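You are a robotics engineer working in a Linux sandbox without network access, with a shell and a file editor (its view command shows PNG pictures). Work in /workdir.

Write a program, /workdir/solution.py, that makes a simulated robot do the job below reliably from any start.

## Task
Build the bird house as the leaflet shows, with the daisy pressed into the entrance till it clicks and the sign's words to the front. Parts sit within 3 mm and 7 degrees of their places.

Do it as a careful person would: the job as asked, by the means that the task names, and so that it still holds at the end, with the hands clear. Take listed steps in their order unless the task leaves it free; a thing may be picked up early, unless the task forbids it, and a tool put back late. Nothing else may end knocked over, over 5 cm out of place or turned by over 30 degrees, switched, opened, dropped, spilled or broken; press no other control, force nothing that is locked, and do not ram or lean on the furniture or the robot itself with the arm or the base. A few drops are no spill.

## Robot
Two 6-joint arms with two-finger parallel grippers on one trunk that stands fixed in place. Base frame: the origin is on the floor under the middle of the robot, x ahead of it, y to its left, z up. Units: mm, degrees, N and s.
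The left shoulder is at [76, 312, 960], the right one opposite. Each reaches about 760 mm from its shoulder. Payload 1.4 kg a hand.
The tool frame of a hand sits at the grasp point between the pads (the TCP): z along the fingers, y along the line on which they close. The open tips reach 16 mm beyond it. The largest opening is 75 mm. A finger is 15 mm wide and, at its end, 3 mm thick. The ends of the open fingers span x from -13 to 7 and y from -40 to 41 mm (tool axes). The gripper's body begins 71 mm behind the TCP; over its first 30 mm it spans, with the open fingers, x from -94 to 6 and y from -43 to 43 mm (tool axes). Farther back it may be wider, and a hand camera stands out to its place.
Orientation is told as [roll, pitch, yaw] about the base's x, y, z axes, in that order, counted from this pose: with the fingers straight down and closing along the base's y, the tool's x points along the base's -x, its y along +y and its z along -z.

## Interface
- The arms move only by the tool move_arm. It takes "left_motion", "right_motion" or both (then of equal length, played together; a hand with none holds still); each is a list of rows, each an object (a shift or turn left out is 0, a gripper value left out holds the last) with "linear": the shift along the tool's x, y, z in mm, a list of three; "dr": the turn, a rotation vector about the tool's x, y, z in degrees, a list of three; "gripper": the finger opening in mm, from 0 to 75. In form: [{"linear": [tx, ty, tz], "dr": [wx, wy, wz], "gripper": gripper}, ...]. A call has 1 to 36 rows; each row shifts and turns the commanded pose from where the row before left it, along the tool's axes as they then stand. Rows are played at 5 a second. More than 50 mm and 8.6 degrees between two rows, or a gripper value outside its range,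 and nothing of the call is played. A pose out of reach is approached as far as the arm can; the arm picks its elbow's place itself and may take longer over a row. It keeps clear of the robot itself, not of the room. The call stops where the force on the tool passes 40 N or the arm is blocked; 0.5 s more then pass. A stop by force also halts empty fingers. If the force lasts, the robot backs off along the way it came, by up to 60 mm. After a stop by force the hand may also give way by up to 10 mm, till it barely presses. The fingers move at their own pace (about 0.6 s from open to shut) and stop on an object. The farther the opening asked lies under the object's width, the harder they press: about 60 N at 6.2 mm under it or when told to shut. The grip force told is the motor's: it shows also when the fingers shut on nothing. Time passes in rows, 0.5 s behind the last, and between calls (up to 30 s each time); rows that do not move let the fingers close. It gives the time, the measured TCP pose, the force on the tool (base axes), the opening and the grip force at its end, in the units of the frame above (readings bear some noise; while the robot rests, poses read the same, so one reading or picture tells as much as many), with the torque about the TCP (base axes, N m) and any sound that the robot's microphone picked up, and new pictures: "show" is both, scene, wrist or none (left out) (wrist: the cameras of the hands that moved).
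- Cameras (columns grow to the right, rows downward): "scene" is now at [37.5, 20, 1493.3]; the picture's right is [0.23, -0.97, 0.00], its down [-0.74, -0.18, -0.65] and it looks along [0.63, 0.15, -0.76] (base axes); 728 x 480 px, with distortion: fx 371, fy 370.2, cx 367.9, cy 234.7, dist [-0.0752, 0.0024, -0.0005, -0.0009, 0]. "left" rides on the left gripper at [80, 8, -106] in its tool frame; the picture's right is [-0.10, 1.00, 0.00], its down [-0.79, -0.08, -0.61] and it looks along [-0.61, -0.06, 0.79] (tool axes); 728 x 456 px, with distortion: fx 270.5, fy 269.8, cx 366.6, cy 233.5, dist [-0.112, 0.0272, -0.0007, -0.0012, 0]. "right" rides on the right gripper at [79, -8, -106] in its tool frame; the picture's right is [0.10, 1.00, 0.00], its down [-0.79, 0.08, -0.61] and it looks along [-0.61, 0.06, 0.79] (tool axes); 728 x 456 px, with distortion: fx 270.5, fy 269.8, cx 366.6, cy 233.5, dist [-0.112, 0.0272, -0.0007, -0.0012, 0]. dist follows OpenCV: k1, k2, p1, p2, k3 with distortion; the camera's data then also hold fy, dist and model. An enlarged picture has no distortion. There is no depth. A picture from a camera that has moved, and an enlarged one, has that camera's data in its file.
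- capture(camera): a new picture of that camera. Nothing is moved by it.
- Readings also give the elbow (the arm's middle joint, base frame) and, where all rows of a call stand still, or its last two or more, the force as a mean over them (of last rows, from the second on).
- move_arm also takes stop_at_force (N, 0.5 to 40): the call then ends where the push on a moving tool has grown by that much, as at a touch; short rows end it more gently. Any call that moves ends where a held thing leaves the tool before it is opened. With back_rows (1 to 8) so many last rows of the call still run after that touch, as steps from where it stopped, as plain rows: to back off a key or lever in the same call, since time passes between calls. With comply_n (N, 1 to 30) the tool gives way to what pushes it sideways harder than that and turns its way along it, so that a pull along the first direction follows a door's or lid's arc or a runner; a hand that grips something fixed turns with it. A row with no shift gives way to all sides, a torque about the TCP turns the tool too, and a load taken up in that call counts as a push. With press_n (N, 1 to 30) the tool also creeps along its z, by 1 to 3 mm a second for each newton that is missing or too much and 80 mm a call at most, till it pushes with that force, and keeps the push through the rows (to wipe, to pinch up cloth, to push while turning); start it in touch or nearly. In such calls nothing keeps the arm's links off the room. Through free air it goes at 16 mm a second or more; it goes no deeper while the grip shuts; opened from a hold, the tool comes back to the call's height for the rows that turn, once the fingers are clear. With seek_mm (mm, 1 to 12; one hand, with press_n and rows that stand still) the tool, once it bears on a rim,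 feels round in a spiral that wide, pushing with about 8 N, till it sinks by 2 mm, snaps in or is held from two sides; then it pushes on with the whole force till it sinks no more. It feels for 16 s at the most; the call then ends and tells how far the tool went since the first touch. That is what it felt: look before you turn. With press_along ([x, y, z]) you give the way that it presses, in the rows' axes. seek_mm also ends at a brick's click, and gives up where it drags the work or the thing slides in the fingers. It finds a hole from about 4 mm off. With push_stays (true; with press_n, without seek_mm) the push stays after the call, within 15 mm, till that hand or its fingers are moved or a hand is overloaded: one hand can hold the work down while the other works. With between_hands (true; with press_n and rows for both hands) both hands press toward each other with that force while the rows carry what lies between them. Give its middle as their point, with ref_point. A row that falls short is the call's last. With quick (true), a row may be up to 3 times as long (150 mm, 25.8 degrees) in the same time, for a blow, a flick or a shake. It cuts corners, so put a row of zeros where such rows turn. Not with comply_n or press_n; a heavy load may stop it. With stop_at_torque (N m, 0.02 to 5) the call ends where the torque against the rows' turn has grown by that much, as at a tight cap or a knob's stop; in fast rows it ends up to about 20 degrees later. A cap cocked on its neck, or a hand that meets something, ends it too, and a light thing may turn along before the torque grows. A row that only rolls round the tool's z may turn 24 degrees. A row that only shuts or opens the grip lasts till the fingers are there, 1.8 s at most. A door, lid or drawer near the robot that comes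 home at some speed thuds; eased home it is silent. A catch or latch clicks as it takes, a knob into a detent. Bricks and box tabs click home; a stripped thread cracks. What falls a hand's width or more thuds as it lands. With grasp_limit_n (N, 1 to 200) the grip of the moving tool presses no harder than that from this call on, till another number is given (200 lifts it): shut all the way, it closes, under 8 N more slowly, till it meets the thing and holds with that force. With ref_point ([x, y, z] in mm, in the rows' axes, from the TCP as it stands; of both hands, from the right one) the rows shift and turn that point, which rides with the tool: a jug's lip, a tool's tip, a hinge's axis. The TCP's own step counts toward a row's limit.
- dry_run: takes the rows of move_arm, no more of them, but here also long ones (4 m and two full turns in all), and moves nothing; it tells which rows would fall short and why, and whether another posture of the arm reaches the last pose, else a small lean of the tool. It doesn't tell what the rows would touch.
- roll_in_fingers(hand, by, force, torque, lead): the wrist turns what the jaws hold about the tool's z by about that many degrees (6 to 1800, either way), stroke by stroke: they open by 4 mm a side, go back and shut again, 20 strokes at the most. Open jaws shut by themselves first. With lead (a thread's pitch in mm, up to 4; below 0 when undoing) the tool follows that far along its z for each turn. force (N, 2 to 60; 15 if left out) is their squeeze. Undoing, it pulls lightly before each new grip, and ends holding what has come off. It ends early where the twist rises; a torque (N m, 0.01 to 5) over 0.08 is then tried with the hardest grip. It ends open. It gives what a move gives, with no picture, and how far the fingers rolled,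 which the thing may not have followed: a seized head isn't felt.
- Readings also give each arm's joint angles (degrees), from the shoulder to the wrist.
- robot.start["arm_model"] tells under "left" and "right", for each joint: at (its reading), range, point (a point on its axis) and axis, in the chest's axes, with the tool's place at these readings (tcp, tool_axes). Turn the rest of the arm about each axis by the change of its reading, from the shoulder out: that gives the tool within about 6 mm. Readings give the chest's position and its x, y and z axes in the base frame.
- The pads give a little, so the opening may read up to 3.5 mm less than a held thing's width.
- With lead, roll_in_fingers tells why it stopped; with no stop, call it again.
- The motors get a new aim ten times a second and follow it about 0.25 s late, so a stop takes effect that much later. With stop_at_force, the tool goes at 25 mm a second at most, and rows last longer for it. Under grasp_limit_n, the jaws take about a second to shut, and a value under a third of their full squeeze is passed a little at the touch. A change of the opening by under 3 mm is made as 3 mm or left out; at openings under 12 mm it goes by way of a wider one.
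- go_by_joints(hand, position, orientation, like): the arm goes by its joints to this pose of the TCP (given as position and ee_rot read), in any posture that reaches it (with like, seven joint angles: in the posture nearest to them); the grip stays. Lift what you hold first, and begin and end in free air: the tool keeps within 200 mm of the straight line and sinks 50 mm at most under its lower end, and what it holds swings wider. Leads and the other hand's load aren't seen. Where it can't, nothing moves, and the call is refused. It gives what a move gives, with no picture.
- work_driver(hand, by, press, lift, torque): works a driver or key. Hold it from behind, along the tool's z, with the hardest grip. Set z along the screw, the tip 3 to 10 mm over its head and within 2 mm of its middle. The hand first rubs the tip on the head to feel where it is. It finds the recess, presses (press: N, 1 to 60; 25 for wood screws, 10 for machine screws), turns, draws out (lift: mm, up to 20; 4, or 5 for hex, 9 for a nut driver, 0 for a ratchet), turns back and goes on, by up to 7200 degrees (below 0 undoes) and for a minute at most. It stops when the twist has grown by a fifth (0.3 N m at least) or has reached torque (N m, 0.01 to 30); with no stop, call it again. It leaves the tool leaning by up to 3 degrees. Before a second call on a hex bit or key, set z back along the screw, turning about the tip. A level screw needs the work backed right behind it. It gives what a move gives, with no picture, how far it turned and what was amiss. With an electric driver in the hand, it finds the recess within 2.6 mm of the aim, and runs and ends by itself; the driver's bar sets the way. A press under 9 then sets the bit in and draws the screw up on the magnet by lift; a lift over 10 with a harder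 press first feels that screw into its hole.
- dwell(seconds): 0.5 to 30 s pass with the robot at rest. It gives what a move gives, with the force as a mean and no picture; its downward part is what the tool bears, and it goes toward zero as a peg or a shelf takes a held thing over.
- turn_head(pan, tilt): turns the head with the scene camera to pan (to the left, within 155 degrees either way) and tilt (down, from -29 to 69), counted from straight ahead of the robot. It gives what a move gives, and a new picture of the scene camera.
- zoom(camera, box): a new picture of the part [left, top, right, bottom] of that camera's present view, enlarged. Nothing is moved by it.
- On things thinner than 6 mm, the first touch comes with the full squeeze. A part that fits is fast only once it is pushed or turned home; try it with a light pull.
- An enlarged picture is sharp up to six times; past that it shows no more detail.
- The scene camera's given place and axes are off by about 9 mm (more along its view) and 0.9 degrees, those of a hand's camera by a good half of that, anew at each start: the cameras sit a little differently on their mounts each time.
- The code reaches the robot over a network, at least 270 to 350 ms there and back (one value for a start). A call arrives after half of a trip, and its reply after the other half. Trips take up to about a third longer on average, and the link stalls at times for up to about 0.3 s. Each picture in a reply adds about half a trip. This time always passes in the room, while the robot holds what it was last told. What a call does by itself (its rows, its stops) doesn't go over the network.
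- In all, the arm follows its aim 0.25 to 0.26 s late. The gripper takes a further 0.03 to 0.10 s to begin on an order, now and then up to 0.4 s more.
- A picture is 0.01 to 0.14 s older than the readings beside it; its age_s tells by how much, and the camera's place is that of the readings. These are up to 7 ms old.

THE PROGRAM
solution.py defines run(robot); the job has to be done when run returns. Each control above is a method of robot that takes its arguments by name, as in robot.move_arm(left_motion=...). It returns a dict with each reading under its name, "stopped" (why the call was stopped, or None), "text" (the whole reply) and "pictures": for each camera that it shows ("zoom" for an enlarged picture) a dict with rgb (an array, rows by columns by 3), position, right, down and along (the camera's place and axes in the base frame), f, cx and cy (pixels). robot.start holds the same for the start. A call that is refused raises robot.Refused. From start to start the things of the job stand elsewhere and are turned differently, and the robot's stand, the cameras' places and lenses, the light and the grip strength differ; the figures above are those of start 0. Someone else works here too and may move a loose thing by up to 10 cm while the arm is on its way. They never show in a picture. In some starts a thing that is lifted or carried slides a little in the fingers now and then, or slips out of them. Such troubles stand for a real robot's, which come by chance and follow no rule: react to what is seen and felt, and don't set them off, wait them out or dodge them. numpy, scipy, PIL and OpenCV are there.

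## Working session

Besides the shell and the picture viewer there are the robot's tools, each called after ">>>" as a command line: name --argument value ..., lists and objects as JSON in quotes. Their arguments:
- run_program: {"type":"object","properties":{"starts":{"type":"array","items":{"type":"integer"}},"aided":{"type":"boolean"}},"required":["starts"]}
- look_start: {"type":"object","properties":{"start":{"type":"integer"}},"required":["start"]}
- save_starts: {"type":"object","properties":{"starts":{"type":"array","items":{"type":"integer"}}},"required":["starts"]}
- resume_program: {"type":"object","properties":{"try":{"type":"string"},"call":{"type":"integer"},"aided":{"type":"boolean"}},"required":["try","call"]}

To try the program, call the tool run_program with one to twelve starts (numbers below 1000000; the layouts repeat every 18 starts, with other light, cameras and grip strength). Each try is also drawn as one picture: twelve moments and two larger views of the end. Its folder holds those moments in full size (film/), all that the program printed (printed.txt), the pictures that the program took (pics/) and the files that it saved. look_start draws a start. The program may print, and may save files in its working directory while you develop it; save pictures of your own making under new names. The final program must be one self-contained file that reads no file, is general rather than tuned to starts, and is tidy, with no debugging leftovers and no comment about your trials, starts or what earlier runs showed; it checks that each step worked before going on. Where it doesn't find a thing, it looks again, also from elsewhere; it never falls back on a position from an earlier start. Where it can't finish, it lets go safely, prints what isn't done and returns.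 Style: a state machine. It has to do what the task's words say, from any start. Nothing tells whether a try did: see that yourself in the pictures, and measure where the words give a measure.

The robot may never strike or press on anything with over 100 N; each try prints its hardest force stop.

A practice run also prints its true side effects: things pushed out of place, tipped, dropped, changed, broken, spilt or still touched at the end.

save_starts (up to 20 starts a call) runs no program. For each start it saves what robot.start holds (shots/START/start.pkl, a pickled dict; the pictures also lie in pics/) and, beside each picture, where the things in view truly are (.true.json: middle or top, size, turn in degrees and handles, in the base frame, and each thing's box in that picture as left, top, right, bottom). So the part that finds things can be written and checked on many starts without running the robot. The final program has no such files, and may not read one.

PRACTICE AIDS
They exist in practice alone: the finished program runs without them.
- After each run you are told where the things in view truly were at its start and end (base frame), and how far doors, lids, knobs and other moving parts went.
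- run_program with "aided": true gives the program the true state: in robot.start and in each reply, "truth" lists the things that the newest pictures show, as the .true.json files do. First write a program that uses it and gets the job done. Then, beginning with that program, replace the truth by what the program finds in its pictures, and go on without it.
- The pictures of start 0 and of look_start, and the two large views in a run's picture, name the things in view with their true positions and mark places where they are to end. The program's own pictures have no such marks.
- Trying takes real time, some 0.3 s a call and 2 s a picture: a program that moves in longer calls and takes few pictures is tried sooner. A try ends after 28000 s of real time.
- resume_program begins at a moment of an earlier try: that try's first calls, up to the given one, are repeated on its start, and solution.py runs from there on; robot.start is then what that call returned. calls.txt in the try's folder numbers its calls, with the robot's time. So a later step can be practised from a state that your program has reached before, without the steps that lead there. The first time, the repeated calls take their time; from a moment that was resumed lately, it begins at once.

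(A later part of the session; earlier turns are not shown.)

```bash
cd /workdir && cat src/g_hand.py
```

```text
# ---------------------------------------------------------------- what a hand can do

# Where the attempts to enter a place aim, in shares of the slack.
ASIDES = np.array([(0, 0)] * 6 + [(0, 1), (0, -1), (1, 0), (-1, 0), (0, 0)] * 3)
# The ways of the aim onto a rim, round on it and into the place.
TOUCHING, SINKING = np.outer((1.5, 0.2, -1.2, -2.6), Z), np.outer((-4, -5.5), Z)
RUBBING = np.array([apply(turn(Z * 45 * k), (r, 0, -2.8)) for k, r in enumerate([*np.linspace(1.5, 3.5, 16), 2, 0])])
LONGEST_LEAD = 108  # of the aim over the hand; with more the arm counts as blocked
# Where a hand takes its bearings from: its swing, tilt and height.
PLATE_LOOKS = [(0, 12, 185), (-35, 8, 160), (35, 18, 150), (0, 35, 170), (-15, 15, 200), (20, 25, 190)]
BOARD_LOOKS = [(-70, 10, 190), (70, 10, 190), (-45, 15, 200), (45, 15, 200)]


class Hand(Arm):
    """An arm at work.

    While it holds a part, hold is that part's pose in the tool's frame. While it works close to things, refuge is a
    pose in free air that it can go straight back to, and idle is the lag that it has when it touches nothing.
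    """

    def __init__(self, link, name, scene):
        super().__init__(link, name)
        self.scene, self.other = scene, None
        self.part = self.hold = self.first_hold = self.taken_by = self.held_gap = self.refuge = None
        self.idle, self.setbacks = np.eye(4), 0
        self.parking = self.chain.solve(tool_pose((195, 525 * self.side, 1020), 55 * self.side, 5))[0]

    @property
    def parked(self):
        return self.forward(self.parking)[0][0]

    def present_grasp(self):
        return Grasp(inv(self.hold), self.taken_by.width)

    def balls(self, opening=None):
        balls = hand_balls(max(self.gap, opening or 0))
        return np.concatenate([balls, placed(self.part.kind.balls, self.hold)[0]]) if self.part else balls

    def room(self, *but):
        other = self.other
        near = norm(other.pose[:3, 3] - other.parked[:3, 3]) > 60
        return Room(self.scene.obstacles(*but), arm_balls(other, other.joints, other.balls())[0] if near else None)

    def way_to(self, *goals, opening=None, margin=14.0):
        """Poses through free air to the first of the goals that the hand can reach; or None."""
        room, balls = self.room(), self.balls(opening)
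        return next(filter(None, (route(self, goal, room, balls, margin) for goal in goals)), None)

    def travel(self, *goals, opening=None):
        poses = self.way_to(*goals, opening=opening) or self.way_to(*goals, opening=opening, margin=7.0)
        if poses is None:
            raise Trouble(f"the {self.name} arm finds no clear way")
        self.fly(*poses, opening=opening)

    def fly(self, *poses, **options):
        self.refuge = None
        done = self.go(*poses, **options)
        if norm(self.lag[:3, 3]) > 7 or norm(rotvec(self.lag)) > 2:
            self.aim = self.read
        self.idle = self.lag
        self.check_grip()
        if not done:
            raise Trouble(f"the {self.name} arm was stopped on its way")

    def park(self):
        if norm(self.pose[:3, 3] - self.parked[:3, 3]) > 40:
            if self.scene.bases:
                self.travel(self.parked)
            else:
                self.fly(self.parked)

    def ease(self):
        """Takes all push off the hand."""
        self.play([between(self.aim, self.read @ self.idle, share) for share in (0.25, 0.5, 0.75, 1)])

    def back_off(self):
        """Gets out into free air, with the part that the hand still holds."""
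        if self.refuge is not None:
            self.ease()
            if not self.part and self.held_gap and self.gap < self.held_gap + 3:
                self.grip(min(75, self.gap + 10))
            self.fly(self.refuge, speed=8, lag=self.idle)
        if self.scene.bases and self.way_to(self.parked, margin=7.0) is None:
            self.fly(*self.forward(self.chain.raised(self.joints, 6, 2)[None])[0], speed=10, stop_at_force=15)

    def view(self, points=None, margin=12):
        """A picture of the hand's camera, placed in the base frame and enlarged to hold the points."""
        pose = self.pose
        view = self.picture(None if points is None else apply(inv(pose), points), margin)
        view.pose = pose @ self.mount
        return view

    def views(self, points):
        """A whole and an enlarged picture; they are taken anew while the arm has not come to rest."""
        for _ in range(4):
            views = [self.view(), self.view(points)]
            if norm(views[0].told - views[1].told) < 0.45:
                break
            self.link.call("dwell", seconds=1)
        return views

    def in_view(self, *but, plate=None):
        """What may hide things from the hand's camera."""
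        held = [(hand.part.kind.shape, hand.pose @ hand.hold) for hand in (self, self.other)
                if hand.part and hand.part not in but]
        return self.cover(self.pose) + self.other.cover(self.other.pose) + held + self.scene.cover(*but, plate=plate)

    def take_bearings(self):
        """Learns the arm's errors from looks at the plate and at the board on its side."""
        good = 0
        for name, looks, enough in (("plate", PLATE_LOOKS, 3), (self.name, BOARD_LOOKS, 5)):
            for look in looks:
                if good < enough:
                    good += self.take_bearing(name, *look, not good)
            if not good:
                raise Trouble(f"the {self.name} hand's camera does not find the plate")

    def take_bearing(self, name, swing, tilt, height, first):
        base = self.scene.bases[name]
        away = base[:3, 3] - self.shoulder
        yaw = np.degrees(np.arctan2(away[1], away[0])) + swing * self.side
        reach = apply(standing(*away, yaw), (-60 - 2 * tilt, 0, 0)) * (1, 1, 0)
        place = self.shoulder * (1, 1, 0) + unit(reach) * min(norm(reach), 420 + 2 * tilt)
        poses = self.way_to(*[tool_pose(place + Z * (PLATE_TOP + height + up), yaw, tilt) for up in (0, 40, -20)],
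                            margin=35 if first else 22)
        if poses is None:
            return False
        self.fly(*poses)
        if first and not self.calibrate():
            return False
        doubt = 1.0 if first else 0.5
        view = self.view(apply(base, BASES[name].points), 45 * doubt)
        seen = locate_widely(view, BASES[name], base, doubt, self.in_view(name))
        if seen.support > 0.6:
            self.learn(base @ inv(seen.pose) @ self.pose, 1 if name == "plate" else 2)
        return seen.support > 0.6

    # ------------------------------------------------------------ seeing things from close by

    def sight_base(self, views, name, pose, cover=()):
        """The pose of a board or the plate, from its own edges or else from what is built on it.

        Gives the supposed pose if next to nothing of it is in view, and None if the views tell against it.
        """
        def fit(shape, *own):
            hiding = [*cover, *self.in_view(*own, plate=pose if name == "plate" else None)]
            near = better(*[locate(views, shape, pose, spread, search, hiding) for search in (short, span)], 0.03)
            if near.support > 0.65 or near.shown < 12:
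                return near
            guesses = [shift(-2 * Z) @ pose, shift(2 * Z) @ pose, locate_widely(views[0], shape, pose, 0.7, hiding)[0]]
            return better(near, locate(views, shape, guesses, spread, span, hiding), 0.06)

        spread = (5, 5, 3, 0.7, 0.7, 2)
        short, span = across(views[0], pose, 3, 0.5, 1, 0.5), across(views[0], pose, 12, 1, 4, 1)
        seen = fit(BASES[name], name)
        built = [part for part in self.scene.standing() if part.step is not None]
        if name == "plate" and built and (seen.support < 0.7 or seen.shown < 25):
            house = fit(self.scene.house(), *built)
            seen = house if house.shown > 12 and (house.support > 0.5 or seen.shown < 12) else seen
        return pose if seen.shown < 12 else seen.pose if seen.support > 0.5 else None

    def take_note(self, name, base):
        """Learns from a base that has been sighted about where it is known to be. Gives its pose thereafter."""
        known, before = self.scene.bases[name], self.pose
        miss = np.abs(offset(known, base)) / ((10, 10, 10, 3, 3, 3) if name == "plate" else (30, 30, 15, 3, 3, 3))
        if base is not known and miss.max() < 1:
            self.learn(known @ inv(base) @ before, 1.5 if name == "plate" else 3)
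            base = self.pose @ inv(before) @ base
        return base

    def find(self, part, pose):
        """The pose of a standing or lying part, or None; what it rests on or beside helps to tell its height."""
        shape, scene = part.kind.shape, self.scene
        name = scene.nearest_base(apply(pose, shape.middle))
        base = self.sight_base([self.view()], name, scene.bases[name])
        anchored = base is not None and base is not scene.bases[name]
        if anchored:
            base = self.take_note(name, base)
            pose = base @ inv(scene.bases[name]) @ pose
        view = self.view(apply(pose, shape.points), 30)
        cover = self.in_view(part, plate=base if name == "plate" else None)
        twist = 1 if part.kind in PANELS else 3
        seen = better(*[locate([view], shape, pose, (reach / 3, reach / 3, 1.2 if anchored else 3, 1, 1, twist),
                               across(view, pose, reach, 0.7, 6, 2), cover)
                        for reach in ((2, 12) if anchored else (10, 20))])
        if seen.support < 0.65:
            guesses = [shift(0, 0, side * (BOARD_TOP - TABLE_TOP)) @ pose for side in (-1, 1)]
            seen = better(seen, locate([view], shape, guesses, (4, 4, 3, 2, 2, 3), across(view, pose, 16, 0.7, 6, 2),
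                                       cover))
        return seen.pose if seen.support > SURE else None

    def sight_held(self, views):
        """Finds where the part sits in the fingers: near where it was taken, unless it has clearly slid down.

        A thin part shows edge-on and blends with a slot close under it, so there a poorer fit has to do.
        """
        def slid_by(order, slides, tilts):
            down = -unit(hand[2, :3] * (1, 0, 1))
            guesses = [hand @ shift(0, 0, 8) @ turn(Y * tilt) @ shift(down * slide - 8 * Z) @ before @ turn(Z * roll)
                       for slide in slides for tilt in tilts
                       for roll in ((-16, -8, 0, 8, 16) if kind is A_DAISY else (0,))]
            return locate(order, kind.shape, guesses, (4, 0.7, 2 * depth, lean, 4, lean),
                          ((5, 0.5), None, None, None, (6, 1.5), None), cover, axes)

        kind, hand, cover, thin = self.part.kind, self.pose, self.in_view(self.part), self.taken_by.width < 8
        before, lean, depth = self.first_hold, 4 if kind.rolls else 0.8, 0.7 if thin else 2.5
        twist = 2 if kind in PANELS and not thin else lean
        sight = apply(before, kind.mouth).mean(0) - self.mount[:3, 3]
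        axes = hand @ turn(Y * np.degrees(np.arctan2(sight[0], sight[2])))
        seen = better(*[locate(order, kind.shape, hand @ before, (1 + reach / 3, 0.7, depth, lean, lean, twist),
                               ((reach, 0.3), (1, 0.25), None, None, None, None), cover, axes)
                        for order, reach in ((views, 1.5), (views[::-1], 6))], 0.04)
        if seen.support < (SURE if thin and self.refuge is not None else 0.75):
            slid, margin = slid_by(views, range(0, 36, 7), range(-24, 25, 12)), 0.1
            if thin:
                slid = better(slid, slid_by(views[::-1], range(0, 16, 3), range(-8, 9, 4)), 0)
                margin = 0.04 if self.setbacks else 0.12
            if better(seen, slid, margin) is slid and slid.support * slid.shown > seen.support * seen.shown:
                seen, self.first_hold = slid, inv(hand) @ slid.pose
        if seen.support < SURE:
            raise Trouble(f"the {kind.name} is not to be seen in the fingers")
        self.hold = inv(hand) @ seen.pose
        change = offset(inv(before), inv(self.first_hold))
        if norm(change[:3]) > 7 or norm(change[3:]) > (18 if kind.rolls else 7):
            raise Trouble(f"the {kind.name} has slid in the fingers")

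    def sight_place(self, plan, base):
        """Looks at the held part and at its place. Gives the base's pose and the part's goal, as seen from here."""
        kind, scene, place = self.part.kind, self.scene, plan.goal
        mouths = np.r_[apply(self.pose @ self.hold, kind.mouth),
                       apply(base @ place.slot @ shift(0, 0, place.sink), kind.mouth)]
        views = self.views((mouths[:, None] + 22 * np.r_[np.eye(3), -np.eye(3)]).reshape(-1, 3))
        self.sight_held(views)
        base = self.sight_base(views, place.base, base)
        if base is None:
            raise Trouble("the plate or board is not where it was")
        strays = []
        for guide in map(scene.built, place.guides):
            pose = base @ guide.seat
            seen = locate(views, guide.kind.shape, pose, guide.kind.wobble, None, self.in_view(guide, plate=base), pose)
            if seen.support > 0.5:
                guide.seat = inv(base) @ seen.pose
            slot = STEPS[guide.step].slot
            strays.append(nearest_twin(guide.kind, guide.seat, slot) @ inv(slot))
        goal = place.slot
        if len(strays) == 1:
            goal = strays[0] @ goal
        elif strays:
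            ends = apply(goal @ shift(0, 0, place.sink), kind.mouth)
            a, b = (apply(stray, end) for stray, end in zip(strays, ends))
            swing = np.degrees(np.cross(unit(ends[1] - ends[0]), unit(b - a))[2])
            goal = shift((a + b) / 2 - ends.mean(0)) @ about(ends.mean(0), turn(Z * swing)) @ goal
        return base, nearest_twin(kind, base @ goal, plan.place.part)

    def sight_seat(self, part, plan):
        """Looks how a part that has been let go sits. Gives its pose on its base; or None."""
        place, kind = plan.goal, part.kind
        known = self.scene.bases[place.base]
        views = self.views(apply(plan.place.part, kind.shape.points))
        base = self.sight_base(views, place.base, known, [(kind.shape, plan.place.part)])
        base = known if base is None else base
        pose = base @ inv(known) @ plan.place.part
        seen = locate(views, kind.shape, pose, np.array(kind.wobble) * 2,
                      ((2, 0.5), (2, 0.5), (12, 1), None, None, (9, 3) if kind.rolls else None),
                      self.in_view(part, plate=base if place.base == "plate" else None), pose)
        return inv(base) @ seen.pose if seen.support > SURE else None

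    def step_back(self):
        """Moves, if there is room for it, to where the hand's camera has another view of what is before it."""
        if poses := self.way_to(*[shift(back) @ self.pose for back in backs(self.pose, 35)[::-1]], margin=7.0):
            self.fly(*poses)

    def look_around(self):
        """Looks for the missing parts from above."""
        for reach, heading in ((300, 0), (420, -30), (460, -55), (440, 0)):
            heading *= self.side
            place = apply(standing(*self.shoulder[:2], 0, heading), (reach, 0, 1030))
            if self.scene.missing() and (poses := self.way_to(tool_pose(place, heading, 15))):
                self.fly(*poses)
                chart = Chart(self.view())
                for part in self.scene.missing():
                    self.scene.hunt(part, chart, None, lambda shape, pose, _: self.view(apply(pose, shape.points), 30))

    # ------------------------------------------------------------ taking and letting go

    def grasp(self, part, grasp, way):
        """Shuts the fingers on a part."""
        self.travel(shift(way.back) @ way.part @ grasp.hand, opening=opening_for(grasp, PICK_PLAY))
        pose = self.find(part, way.part)
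        if pose is None:
            self.step_back()
            pose = self.find(part, way.part)
            if pose is None:
                if part.step is None:
                    part.lose(part.pose)
                raise Trouble(f"the {part.kind.name} is not where it was")
            self.travel(shift(way.back) @ pose @ grasp.hand)
        hand = pose @ grasp.hand
        self.refuge = shift(way.back) @ hand
        self.go(*[shift(way.back * share) @ hand for share in (0.8, 0.55)], speed=12)
        tight = self.gap < grasp.width + 9
        if tight:
            self.settle(shift(way.back * 0.55) @ hand, 0.8)
        self.go(shift(way.back * 0.3) @ hand, hand, speed=8, lag=between(np.eye(4), self.lag, 1.0 if tight else 0.7))
        if self.settle(hand) > 4 and not grasp.low:
            raise Trouble(f"the fingers are stopped short of the {part.kind.name}")
        self.idle = self.lag
        if grasp.low:
            self.go(shift(0, 0, -4) @ hand, speed=3, lag=self.idle)
        self.grip(0)
        self.hold = self.first_hold = nudge(offset(self.pose, hand) * (1, 0, 1, 0, 1, 0)) @ inv(grasp.hand)
        self.taken_by, self.held_gap, self.setbacks = grasp, self.gap, 0
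        if abs(self.gap - grasp.width + 1.6) > 3.2 or self.gap < 1.5:
            raise Trouble(f"the fingers missed the {part.kind.name}")

    def take(self, part, plan):
        """Grasps a part and lifts it. A panel that binds in its slot and holds the hand back is lowered again."""
        self.grasp(part, plan.grasp, plan.pick)
        self.part, part.held, hand = part, True, self.pose
        self.fly(shift(part.out / 2) @ hand, shift(part.out) @ hand, speed=9, lag=self.lag)
        if part.kind in PANELS and norm((self.pose - hand)[:3, 3] - part.out) > 14:
            self.fly(shift(-part.out) @ self.pose, speed=5, lag=self.idle)
            self.let_go(plan.grasp, plan.pick, PICK_PLAY)
            raise Trouble(f"the {part.kind.name} binds where it stands")

    def check_grip(self):
        if self.part and self.gap < max(1.0, self.held_gap - 8):
            part, self.part = self.part, None
            part.lose(self.pose)
            raise Trouble(f"the {part.kind.name} has slipped from the fingers")

    def put_down(self):
        """Lowers the held part onto a bare spot on or between the boards and lets it go there."""
        scene, hand, room = self.scene, self.pose, self.room()
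        points = apply(hand @ self.hold, self.part.kind.solid.points)
        foot = np.r_[points[:, :2].mean(0), points[:, 2].min()]
        spots = sorted(scene.middle + grid((90, 15), (390, 15), None),
                       key=lambda spot: norm(spot - scene.bases[self.name][:3, 3]))
        goals = [shift(np.r_[spot[:2], scene.ground(spot) + 9] - foot) @ hand for spot in spots]
        self.travel(*itertools.compress(goals, room.gap(placed(self.balls(75), goals)) > 8))
        self.go(shift(0, 0, -12) @ self.pose, speed=5, lag=self.idle)
        self.let_go(self.present_grasp(), Way(0, self.pose @ self.hold, Z * 60))

    def let_go(self, grasp, way, play=PLACE_PLAY):
        """Opens the fingers and draws them away from the part, as far as the arm reaches."""
        self.grip(opening_for(grasp, play))
        if self.part:
            self.part.lose(way.part)
            self.part = None
        poses = [shift(way.back * share) @ self.pose for share in (0.3, 0.6, 1)]
        self.fly(*poses[:1 + (self.solve(poses[1:])[1] > 0).sum()], speed=10, lag=self.idle)

    def set_right(self, part, grasp, way, motion):
        """Moves a part that is built in by a little."""
        self.grasp(part, grasp, way)
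        goal = shift(Z) @ motion @ self.pose
        self.go(goal, speed=3, lag=self.idle)
        self.settle(goal, 0.6)
        self.idle = self.lag
        self.let_go(grasp, way)
        part.seat = inv(self.scene.bases["plate"]) @ motion @ self.scene.pose_of(part)

    # ------------------------------------------------------------ putting parts in

    def carry(self, plan):
        """Brings the held part before its place. Gives the base's pose as the hand's camera shows it."""
        place, out = plan.goal, plan.goal.out
        rim = apply(plan.place.part @ shift(0, 0, place.sink - 12), self.part.kind.mouth)
        stands = [shift(out + unit(out) * more) @ plan.place.part @ inv(self.hold) for more in (27, 12, 0)]
        easy = itertools.compress(stands[:2], self.solve(stands[:2])[1] > 7)
        self.travel(*[stand for stand in easy if self.sees(stand, rim).any()], stands[2])
        base = self.take_note(place.base, self.sight_place(plan, self.scene.bases[place.base])[0])
        self.refuge = self.pose
        return base

    def height(self, goal):
        """How far the held part is from its goal, along the way in."""
        return (inv(goal) @ self.pose @ self.hold)[2, 3]

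    def lead(self, goal, shifts):
        """Takes the aim, row by row, to where the held part is so shifted from a goal. Gives its height then."""
        reads = self.reads_for([goal @ shift(step) @ inv(self.hold) for step in shifts])
        done = self.play([read @ self.idle for read in reads])
        self.check_grip()
        if not done:
            raise Trouble(f"the {self.name} arm does not get the {self.part.kind.name} to its place")
        return self.height(goal)

    def hover(self, goal, height):
        """Brings the held part to a height over its goal, always from above, so that the arm lags alike.

        Tells whether it hangs free there.
        """
        now, hand = self.height(goal), self.pose
        rise = [shift(goal[:3, 2] * (height + 12 - now)) @ hand] if now < height + 8 else []
        self.go(*rise, goal @ shift(0, 0, height + 10) @ inv(self.hold), speed=9, lag=self.idle)
        now = self.lead(goal, np.outer(np.add(height, (6, 3, 1, 0)), Z))
        self.refuge = shift(goal[:3, 2] * 18) @ self.pose
        if now > height + 1.8 and self.lead(goal, np.outer(np.add(height, (-1.7, -3.4)), Z)) > now - 1.0:
            return False
        self.idle = self.lag
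        return True

    def felt(self, goal, sink, touches):
        """Moves a goal to the height at which the held part has touched its rim.

        It moves by turns along the way in and along the line of sight, about which a picture tells least.
        """
        if not touches:
            return goal
        heights = sorted((inv(goal) @ touch @ self.hold)[2, 3] for touch in touches[-3:])
        excess = heights[len(heights) // 2] - sink
        way = axis = goal[:3, 2]
        if len(touches) % 2 == 0 and abs(excess) < 4.5:
            sight = unit(apply(self.pose @ self.hold, self.part.kind.mouth).mean(0) - (self.pose @ self.mount)[:3, 3])
            way = axis + 20 * (sight @ axis) * sight
        return shift(way * excess / (way @ axis)) @ goal

    def enter(self, plan, base):
        """Tries till the held part has entered its place. Gives its goal."""
        kind, sink, touches = self.part.kind, plan.goal.sink, []
        seen = nearest_twin(kind, base @ plan.goal.slot, plan.place.part)
        for attempt, aside in enumerate(ASIDES):
            if not self.hover(self.felt(seen, sink, touches), sink + (10 if attempt == 0 else 3.5)):
                touches.append(self.pose)
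                continue
            base, seen = self.sight_place(plan, base)
            goal = self.felt(seen, sink, touches)
            miss = np.abs(apply(inv(goal) @ self.pose @ self.hold, kind.mouth) - kind.mouth)[:, :2]
            if (miss > kind.slack + 1.3).any() or not 0.5 < self.height(goal) - sink < 7:
                continue
            aim = goal @ shift(*aside * kind.slack, sink)
            if self.lead(aim, TOUCHING) < -0.6 and self.lead(aim, SINKING) < -3.1:
                return goal
            touches.append(self.pose)
            entered = min(-3.1, self.height(aim) - 1.5)
            if kind not in PANELS and self.lead(aim, np.r_[RUBBING, SINKING]) < entered:
                return goal
        raise Trouble(f"the {kind.name} does not go in")

    def push_home(self, goal, sink):
        """Lowers a part that has entered its place, presses it down if it needs that and takes the push off it."""
        kind, short = self.part.kind, self.present_grasp().shortfall(sink)
        goal, axis, entered, force = goal @ shift(0, 0, short), goal[:3, 2], self.pose, 0
        start = self.height(goal)
        while force <= kind.push and (height := self.height(goal)) > (1.5 if short > 3 else -8):
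            stride = np.clip(height + (short <= 3), 3, 6 if height > start - 4 else 12)
            self.go(*[shift(axis * (height - start - stride * share)) @ entered for share in (0.5, 1)], speed=6,
                    lag=self.idle @ self.strain(-axis * force))
            self.check_grip()
            if height - self.height(goal) < min(stride / 2, 2):
                if self.height(goal) < 5 and force >= kind.push - 4:
                    break
                force += 4
        height = self.height(goal)
        self.go(shift(axis * 2) @ self.pose, speed=6, lag=self.idle)
        if height < -7:
            self.hold = self.first_hold = inv(self.taken_by.hand)
            raise Trouble(f"the {kind.name} does not reach down as far as it seemed to")
        if height > 0.45 * sink:
            raise Trouble(f"the {kind.name} sticks on its way in")
        if kind in CROWN:
            self.settle(shift(axis * (height - start + 1)) @ entered)
            self.idle = self.lag

    def press_home(self, goal):
        """Presses the held part till it clicks, while the other hand holds the work down and against the push."""
        axis, helper = goal[:3, 2], self.other
        home, rest = self.reads_for([goal @ shift(0, 0, 1) @ inv(self.hold)])[0] @ self.idle, helper.aim

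        def press(force, weight=14):
            lead = helper.strain(axis * 0.7 * force - Z * weight)
            aims = {self: home @ self.strain(-axis * force),
                    helper: between(rest, rest @ lead, min(1, LONGEST_LEAD / norm(lead[:3, 3])))}
            before = {hand: hand.read for hand in aims}
            reply = self.link.call("move_arm", **{
                f"{hand.name}_motion": hand.motion([between(hand.aim, aim, k / 4) for k in (1, 2, 3, 4, 4, 4)])
                for hand, aim in aims.items()})
            for hand in aims:
                hand.aim = (before if reply["stopped"] else aims)[hand]
            return reply

        clicked = False
        for force in range(0, 37, 3):
            reply = press(force)
            clicked = re.search(r"heard:.*(snap|click)", reply["text"])
            if clicked or reply["stopped"] or self.height(goal) < -12:
                break
        for share in (0.7, 0.35, 0):
            if not reply["stopped"]:
                reply = press(force * share, 14 if share else 8)
        helper.ease()
        if not clicked:
            raise Trouble(f"the {self.part.kind.name} does not click")

    def lay_down(self, plan, base):
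        """Lowers the held part onto a flat top."""
        for height in (12, -1.5):
            goal = nearest_twin(self.part.kind, base @ plan.goal.slot, plan.place.part)
            self.go(shift(0, 0, height) @ goal @ inv(self.hold), speed=6, lag=self.idle)
            if height > 0:
                self.idle = self.lag
                base, _ = self.sight_place(plan, base)
        self.ease()

    # ------------------------------------------------------------ moving the plate

    def stroke(self, handle, path):
        """How the hand gets the plate farthest along a path by a built-in part: cost, grasp, way and plate poses."""
        scene, plate = self.scene, path[0]
        usable, best = usable_grasps(self, handle.kind)[:8], None
        fixed = self.room("plate", *[part for part in scene.parts if part.step is not None])
        for twin in handle.kind.twins:
            found = ways(self, handle.kind, usable, scene.pose_of(handle), Z * 5, self.room(handle), PICK_PLAY, [twin])
            for grasp, way in found.items():
                hands = np.array(path) @ inv(plate) @ way.part @ grasp.hand
                joints, slack = self.solve(np.r_[hands, shift(backs(hands[0])[1]) @ hands])
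                fine = (slack > 7) & (fixed.gap(arm_balls(self, joints, hand_balls(40))) > 8)
                length = np.argmin(np.r_[fine.reshape(2, -1).all(0), False])
                cost = grasp.cost + way.cost - length
                if length > 1 and (best is None or cost < best[0]):
                    best = cost, grasp, way, path[:length]
        return best

    def shove(self, handle, grasp, way, path):
        """Takes the plate along a path by a built-in part. That part leans with the soft wrist, so the plate trails."""
        self.grasp(handle, grasp, way)
        grip, self.refuge = inv(path[0]) @ self.pose, None
        self.go(*[shift(0, 0, -2) @ plate @ grip for plate in path[1:]], speed=10, lag=self.idle, stop_at_force=20)
        for last in (False, False, False, True):
            guess, view = flat_plate(self.pose @ inv(grip)), self.view()
            seen = locate([view], PLATE, [shift(step) @ guess for step in grid((10, 10), (10, 10), None)],
                          (6, 6, 3, 1, 1, 6), across(view, guess, 10, 1, 14, 1.5), self.in_view("plate", plate=guess))
            if seen.support < SURE:
                self.ease()
                break
            plate = flat_plate(seen.pose)
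            self.scene.move_bases({"plate": plate})
            further = path[-1] @ inv(plate) @ self.pose
            there = (np.abs(offset(plate, path[-1])) < (4, 4, 9, 9, 9, 2.5)).all()
            if last or there or self.solve([further])[1][0] < 2:
                upright = seen.pose @ inv(path[0]) @ way.part @ grasp.hand
                self.go(upright, speed=6, lag=self.idle)
                self.settle(upright, 1.5)
                self.idle = self.lag
                break
            self.go(further, speed=6, lag=self.lag)
        self.let_go(grasp, way._replace(back=backs(self.pose)[1]))
```

```bash
cd /workdir && cat dev/t102.py; cat dev/ed.py
```

```text
exec(open('/workdir/dev/t94.py').read().split("if __name__")[0])
run='052_start1013'
fs=sorted(glob.glob(f'/workdir/runs/{run}/pics/*.png'),key=lambda p:int(p.split('/')[-1].split('_')[0]));fs=[f for f in fs if '/000_' not in f]
ns=[int(l.split()[0]) for l in open(f'/workdir/runs/{run}/calls.txt') if l.split()[-1] in('capture','zoom','turn_head')]
F=dict(zip(ns,fs[len(fs)-len(ns):]))
R=Rec('053_start1013');key=[k for k in R.keys if k[1]=='carry' and k[0]>250][0]
def setup(n,gap):
    j=R.job(key);h=j.hands[0];st=load('/workdir/runs/053_start1013/pics/000_left.png')
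    p0=R.PL[0];given=GIVEN
    v=load(F[n]);read=v.pose@inv(given);q=h.chain.solve([read])[0][0]
    j.link.latest.update({'left_position':read[:3,3],'left_ee_rot':Rotation.from_matrix((read@DOWN)[:3,:3]).as_euler('xyz',degrees=True),'left_joint angles':np.insert(q,2,0),'left_finger_gap':gap})
    vs=[load(F[n]),load(F[n+1])]
    for w in vs: w.pose=h.pose@h.mount
    return j,h,vs
j=R.job(key);n0=min(n for n in R.files if n>key[0]);R.at(j,n0);GIVEN=inv(j.hands[0].read)@load(R.files[n0]).pose
if __name__=='__main__':
    j,h,vs=setup(429,18);slot=j.scene.slot(4).pose
    print('hand in slot',offset(slot,h.pose))
    j,h,vs=setup(437,3);print('hand in slot',offset(slot,h.pose))
    res=[]
    for g in A_WALL.grasps:
        if g.width<8 and abs(g.tilt)<=60:
            part=h.pose@inv(g.hand)
            if part[2,2]>.97:
                s=_l(vs,WALL,part,(1.5,.7,.7,.8,.8,.8),None,h.cover(h.pose));res.append((s.support,s.shown,g.tilt,g.hand[:3,3].round(1),g,part[2,2]))
    for r in res: print(r[:4],r[5])
    new=variant('sight_held');src=open('/workdir/bak/src_050/g_hand.py').read();old=variant('sight_held')
    for r in res:
      g=r[4];print('grasp',r[2],r[3])
      for nm,f in (('old',old),('new',new)):
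        fh=inv(g.hand);sb=0
        for n in (437,446,455,463,467,474,479):
            j,h,vs=setup(n,3);h.taken_by=g;h.first_hold=h.hold=fh;h.setbacks=sb;h.refuge=None if n<465 else np.eye(4);LAST.clear();t=''
            try: f(h,vs)
            except Trouble as e: t=str(e)[14:];sb+=1
            fh=h.first_hold;print('  ',nm,n,[f'{x.support:.2f}/{x.shown:.0f}' for x in LAST],offset(g.hand,inv(h.hold)).round(1),t)
def sub(f,a,b):
    f='/workdir/src/'+[x for x in __import__('os').listdir('/workdir/src') if x.startswith(f)][0]
    s=open(f).read();assert s.count(a)==1,(f,a[:60],s.count(a));open(f,'w').write(s.replace(a,b))
```

```bash
cd /workdir && cat src/h_job.py
```

```text
# ---------------------------------------------------------------- the job

PATIENCE = 24  # surveys and setbacks in a row that bring the house no further
GRACE = 6  # so many more serve to put a held part away


class Job:
    """The state machine: each state is a method that gives the next one."""

    def __init__(self, robot):
        self.link = Link(robot)
        self.scene = Scene(self.link)
        self.hands = [Hand(self.link, name, self.scene) for name in ("left", "right")]
        for hand, other in zip(self.hands, self.hands[::-1]):
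            hand.other = other
        self.unready = list(self.hands)
        self.part = self.plan = self.steadying = self.righting = self.base = None
        self.fruitless, self.fewest_open, self.leeway, self.roof_lifts = 0, len(STEPS), 1.0, 0

    def run(self, state):
        while state:
            try:
                state = state()
            except Trouble as trouble:
                print(f"Setback: {trouble}.")
                self.fruitless += 1
                state = self.recover if self.fruitless < PATIENCE + GRACE else self.give_up

    @property
    def holder(self):
        return next((hand for hand in self.hands if hand.part), None)

    def survey(self):
        self.fruitless, self.plan = self.fruitless + 1, None
        if self.fruitless > PATIENCE + (GRACE if self.holder else 0):
            return self.give_up
        for hand in self.hands:
            hand.park()
        self.scene.survey()
        return self.take_bearings if self.unready else self.choose

    def take_bearings(self):
        self.unready[0].take_bearings()
        self.unready.pop(0).park()
        self.scene.origin = np.mean([hand.errors[12:15] for hand in self.hands], 0)
        return self.take_bearings if self.unready else self.survey

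    def choose(self):
        """Picks the next step of the leaflet, the part for it and the way to get it there."""
        scene, steps = self.scene, self.scene.open_steps()
        if len(steps) < self.fewest_open:
            self.fruitless, self.fewest_open = 0, len(steps)
        self.righting = None if self.holder or self.fruitless > PATIENCE / 2 else self.plan_righting()
        if self.righting:
            return self.set_right
        if not steps:
            return self.finish
        kind, held = STEPS[steps[0]].kind, self.holder and [self.holder.part]
        if held and (held[0].kind is not kind or self.holder.setbacks > 2 or self.fruitless > PATIENCE):
            return self.stow
        can_shove = scene.astray() > 1 and not held and len(steps) < len(STEPS)
        if can_shove and steps[0] <= 4 and scene.astray() > self.leeway:
            return self.turn_plate
        goal = scene.slot(steps[0])
        if len(steps) == len(STEPS):
            goal = min(map(scene.slot, (2, 3)), key=lambda place: norm(place.pose[:3, 3] - self.hands[0].shoulder))
        parts = held or sorted((part for part in scene.standing() if part.kind is kind and part.step is None),
                               key=lambda part: norm(part.pose[:3, 3] - scene.bases["plate"][:3, 3]))
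        if not parts:
            return self.lift_roof if self.plan_lift() else self.search
        for planner in (self.plan_direct, self.plan_by_socket, self.plan_by_rest):
            for self.part in parts:
                self.plan = planner(self.part, goal)
                if self.plan:
                    return self.steady if held else self.pick
        if can_shove:
            return self.turn_plate
        if held:
            return self.stow
        if self.plan_lift():
            return self.lift_roof
        raise Trouble(f"the {kind.name} cannot be brought to its place")

    def plan_lift(self):
        """Plans to take up the loose roof if it may hide a part or be in a hand's way. Gives the plan; or None."""
        scene, roof = self.scene, self.scene.parts[ROOF_STEP]
        if (roof.pose is None or scene.open_steps()[0] >= ROOF_STEP or self.roof_lifts > 2
                or ROOF.distance(roof.pose, scene.busy_spots()).min() > 120):
            return None
        here = Place(scene, "right", inv(scene.bases["right"]) @ roof.pose, 0)
        self.part, self.plan = roof, self.plan_direct(roof, here)
        return self.plan

    def lift_roof(self):
        """The survey then shows what was under the roof, so that it can be stowed clear of that."""
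        self.roof_lifts += 1
        self.plan.arm.take(self.part, self.plan)
        return self.survey

    def search(self):
        """Looks with the hands' cameras for parts that the head's camera does not show."""
        for hand in self.hands:
            hand.look_around()
            hand.park()
        return self.survey

    def stow(self):
        """Gets rid of a held part that cannot go to its place now."""
        hand = self.holder
        self.part, room = hand.part, hand.room()
        stops = self.scene.rests(self.part) + (self.scene.holders(self.part.kind) if hand.setbacks < 5 else [])
        self.plan = min((direct_plan([hand], self.part, stop, room) for stop in stops), key=cost_of, default=None)
        if self.plan and hand.setbacks < 7:
            return self.carry
        hand.put_down()
        return self.survey

    def plan_direct(self, part, goal):
        hands = sorted(self.hands, key=lambda hand: norm(hand.shoulder - part.pose[:3, 3]))
        if part.kind is not A_DAISY:
            return direct_plan(hands, part, goal, hands[0].room(part))
        gable = self.scene.built(goal.guides[0])
        for hand in hands:
            helper = hand.other
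            found = ways(helper, gable.kind, STEADYING, self.scene.pose_of(gable), Z, helper.room(gable), PICK_PLAY)
            for grasp in sorted(found, key=lambda grasp: grasp.cost + found[grasp].cost)[:3]:
                balls = arm_balls(helper, helper.solve([found[grasp].part @ grasp.hand])[0], hand_balls(12))[0]
                if plan := direct_plan([hand], part, goal, Room(self.scene.obstacles(part), balls)):
                    self.steadying = gable, grasp, found[grasp]
                    return plan
        return None

    def plan_by_socket(self, part, goal):
        return detour_plan(self.hands, part, goal, self.scene.sockets(part, goal), self.hands[0].room(part))

    def plan_by_rest(self, part, goal):
        stops = self.scene.sockets(part, goal) + self.scene.rests(part)
        return detour_plan(self.hands, part, goal, stops, self.hands[0].room(part))

    def plan_righting(self):
        """A hand, and how it can set right a built-in part that is askew; or None."""
        for part, motion in self.scene.askew(min(1.4 + 0.25 * self.fruitless, TOLERANCE)):
            pose = self.scene.pose_of(part)
            options = [(grasp.cost + way.cost, hand, part, grasp, way, motion) for hand in self.hands for grasp, way
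                       in ways(hand, part.kind, RIGHTING[part.kind], pose, Z, hand.room(part), PICK_PLAY).items()]
            if options:
                return min(options, key=lambda option: option[0])[1:]
        return None

    def set_right(self):
        hand, *how = self.righting
        hand.set_right(*how)
        return self.survey

    @property
    def two_handed(self):
        return self.part.kind is A_DAISY and self.plan.goal.step is not None

    def turn_plate(self):
        scene = self.scene
        if scene.astray() < 4:
            self.leeway += 0.4
        strokes = [(stroke, hand, handle) for handle in map(scene.built, range(8)) if handle
                   for hand in self.hands if (stroke := hand.stroke(handle, scene.way_home()))]
        if not strokes:
            raise Trouble("the plate cannot be turned")
        stroke, hand, handle = min(strokes, key=lambda option: option[0][0])
        hand.shove(handle, *stroke[1:])
        return self.survey

    def pick(self):
        self.plan.arm.take(self.part, self.plan)
        return self.steady

    def steady(self):
        """The other hand takes hold of the gable into which the daisy is pressed."""
        if self.two_handed:
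            self.plan.arm.other.grasp(*self.steadying)
        return self.carry

    def carry(self):
        self.base = self.plan.arm.carry(self.plan)
        return self.insert

    def insert(self):
        hand = self.plan.arm
        if not self.plan.goal.sink:
            hand.lay_down(self.plan, self.base)
        elif self.two_handed:
            hand.press_home(hand.enter(self.plan, self.base))
            return self.release_both
        else:
            hand.push_home(hand.enter(self.plan, self.base), self.plan.goal.sink)
        return self.release

    def release(self):
        self.plan.arm.let_go(self.plan.grasp, self.plan.place)
        return self.check

    def release_both(self):
        """The click has told that the daisy is fast in the gable."""
        hand, goal = self.plan.arm, self.plan.goal
        hand.part, self.part.held, self.part.step, self.part.seat = None, False, goal.step, goal.slot
        hand.let_go(self.plan.grasp, self.plan.place)
        hand.other.let_go(*self.steadying[1:], PICK_PLAY)
        return self.survey

    def check(self):
        """Looks, from a second place if need be, whether the part sits as it should."""
        hand, part, goal = self.plan.arm, self.part, self.plan.goal
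        seat = hand.sight_seat(part, self.plan)
        if seat is None or not seated(part.kind, goal.slot, seat):
            hand.step_back()
            seat = hand.sight_seat(part, self.plan)
        if seat is None:
            raise Trouble(f"the {part.kind.name} is not to be seen in its place")
        self.scene.settle(part, goal, seat)
        if part.step != goal.step:
            raise Trouble(f"the {part.kind.name} does not sit right")
        return self.survey

    def recover(self):
        if self.holder:
            self.holder.setbacks += 1
            self.holder.taken_by.cost += 1.0
        elif self.plan:
            self.plan.grasp.cost += 1.5
        for hand in sorted(self.hands, key=lambda hand: not hand.part):
            hand.back_off()
        return self.survey

    def finish(self):
        undone = [STEPS[step].kind.name for step in self.scene.open_steps()]
        undone += [f"setting the {part.kind.name} straight" for part, _ in self.scene.askew(TOLERANCE)]
        print(f"Not done: {', '.join(undone)}." if undone else "The bird house is built.")

    def give_up(self):
        for hand in self.hands:
            for action in (hand.back_off, hand.park, *[hand.put_down, hand.park] * bool(hand.part)):
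                try:
                    action()
                except Trouble as trouble:
                    print(f"While letting go: {trouble}.")
        return self.finish


def run(robot):
    job = Job(robot)
    job.run(job.survey)
```

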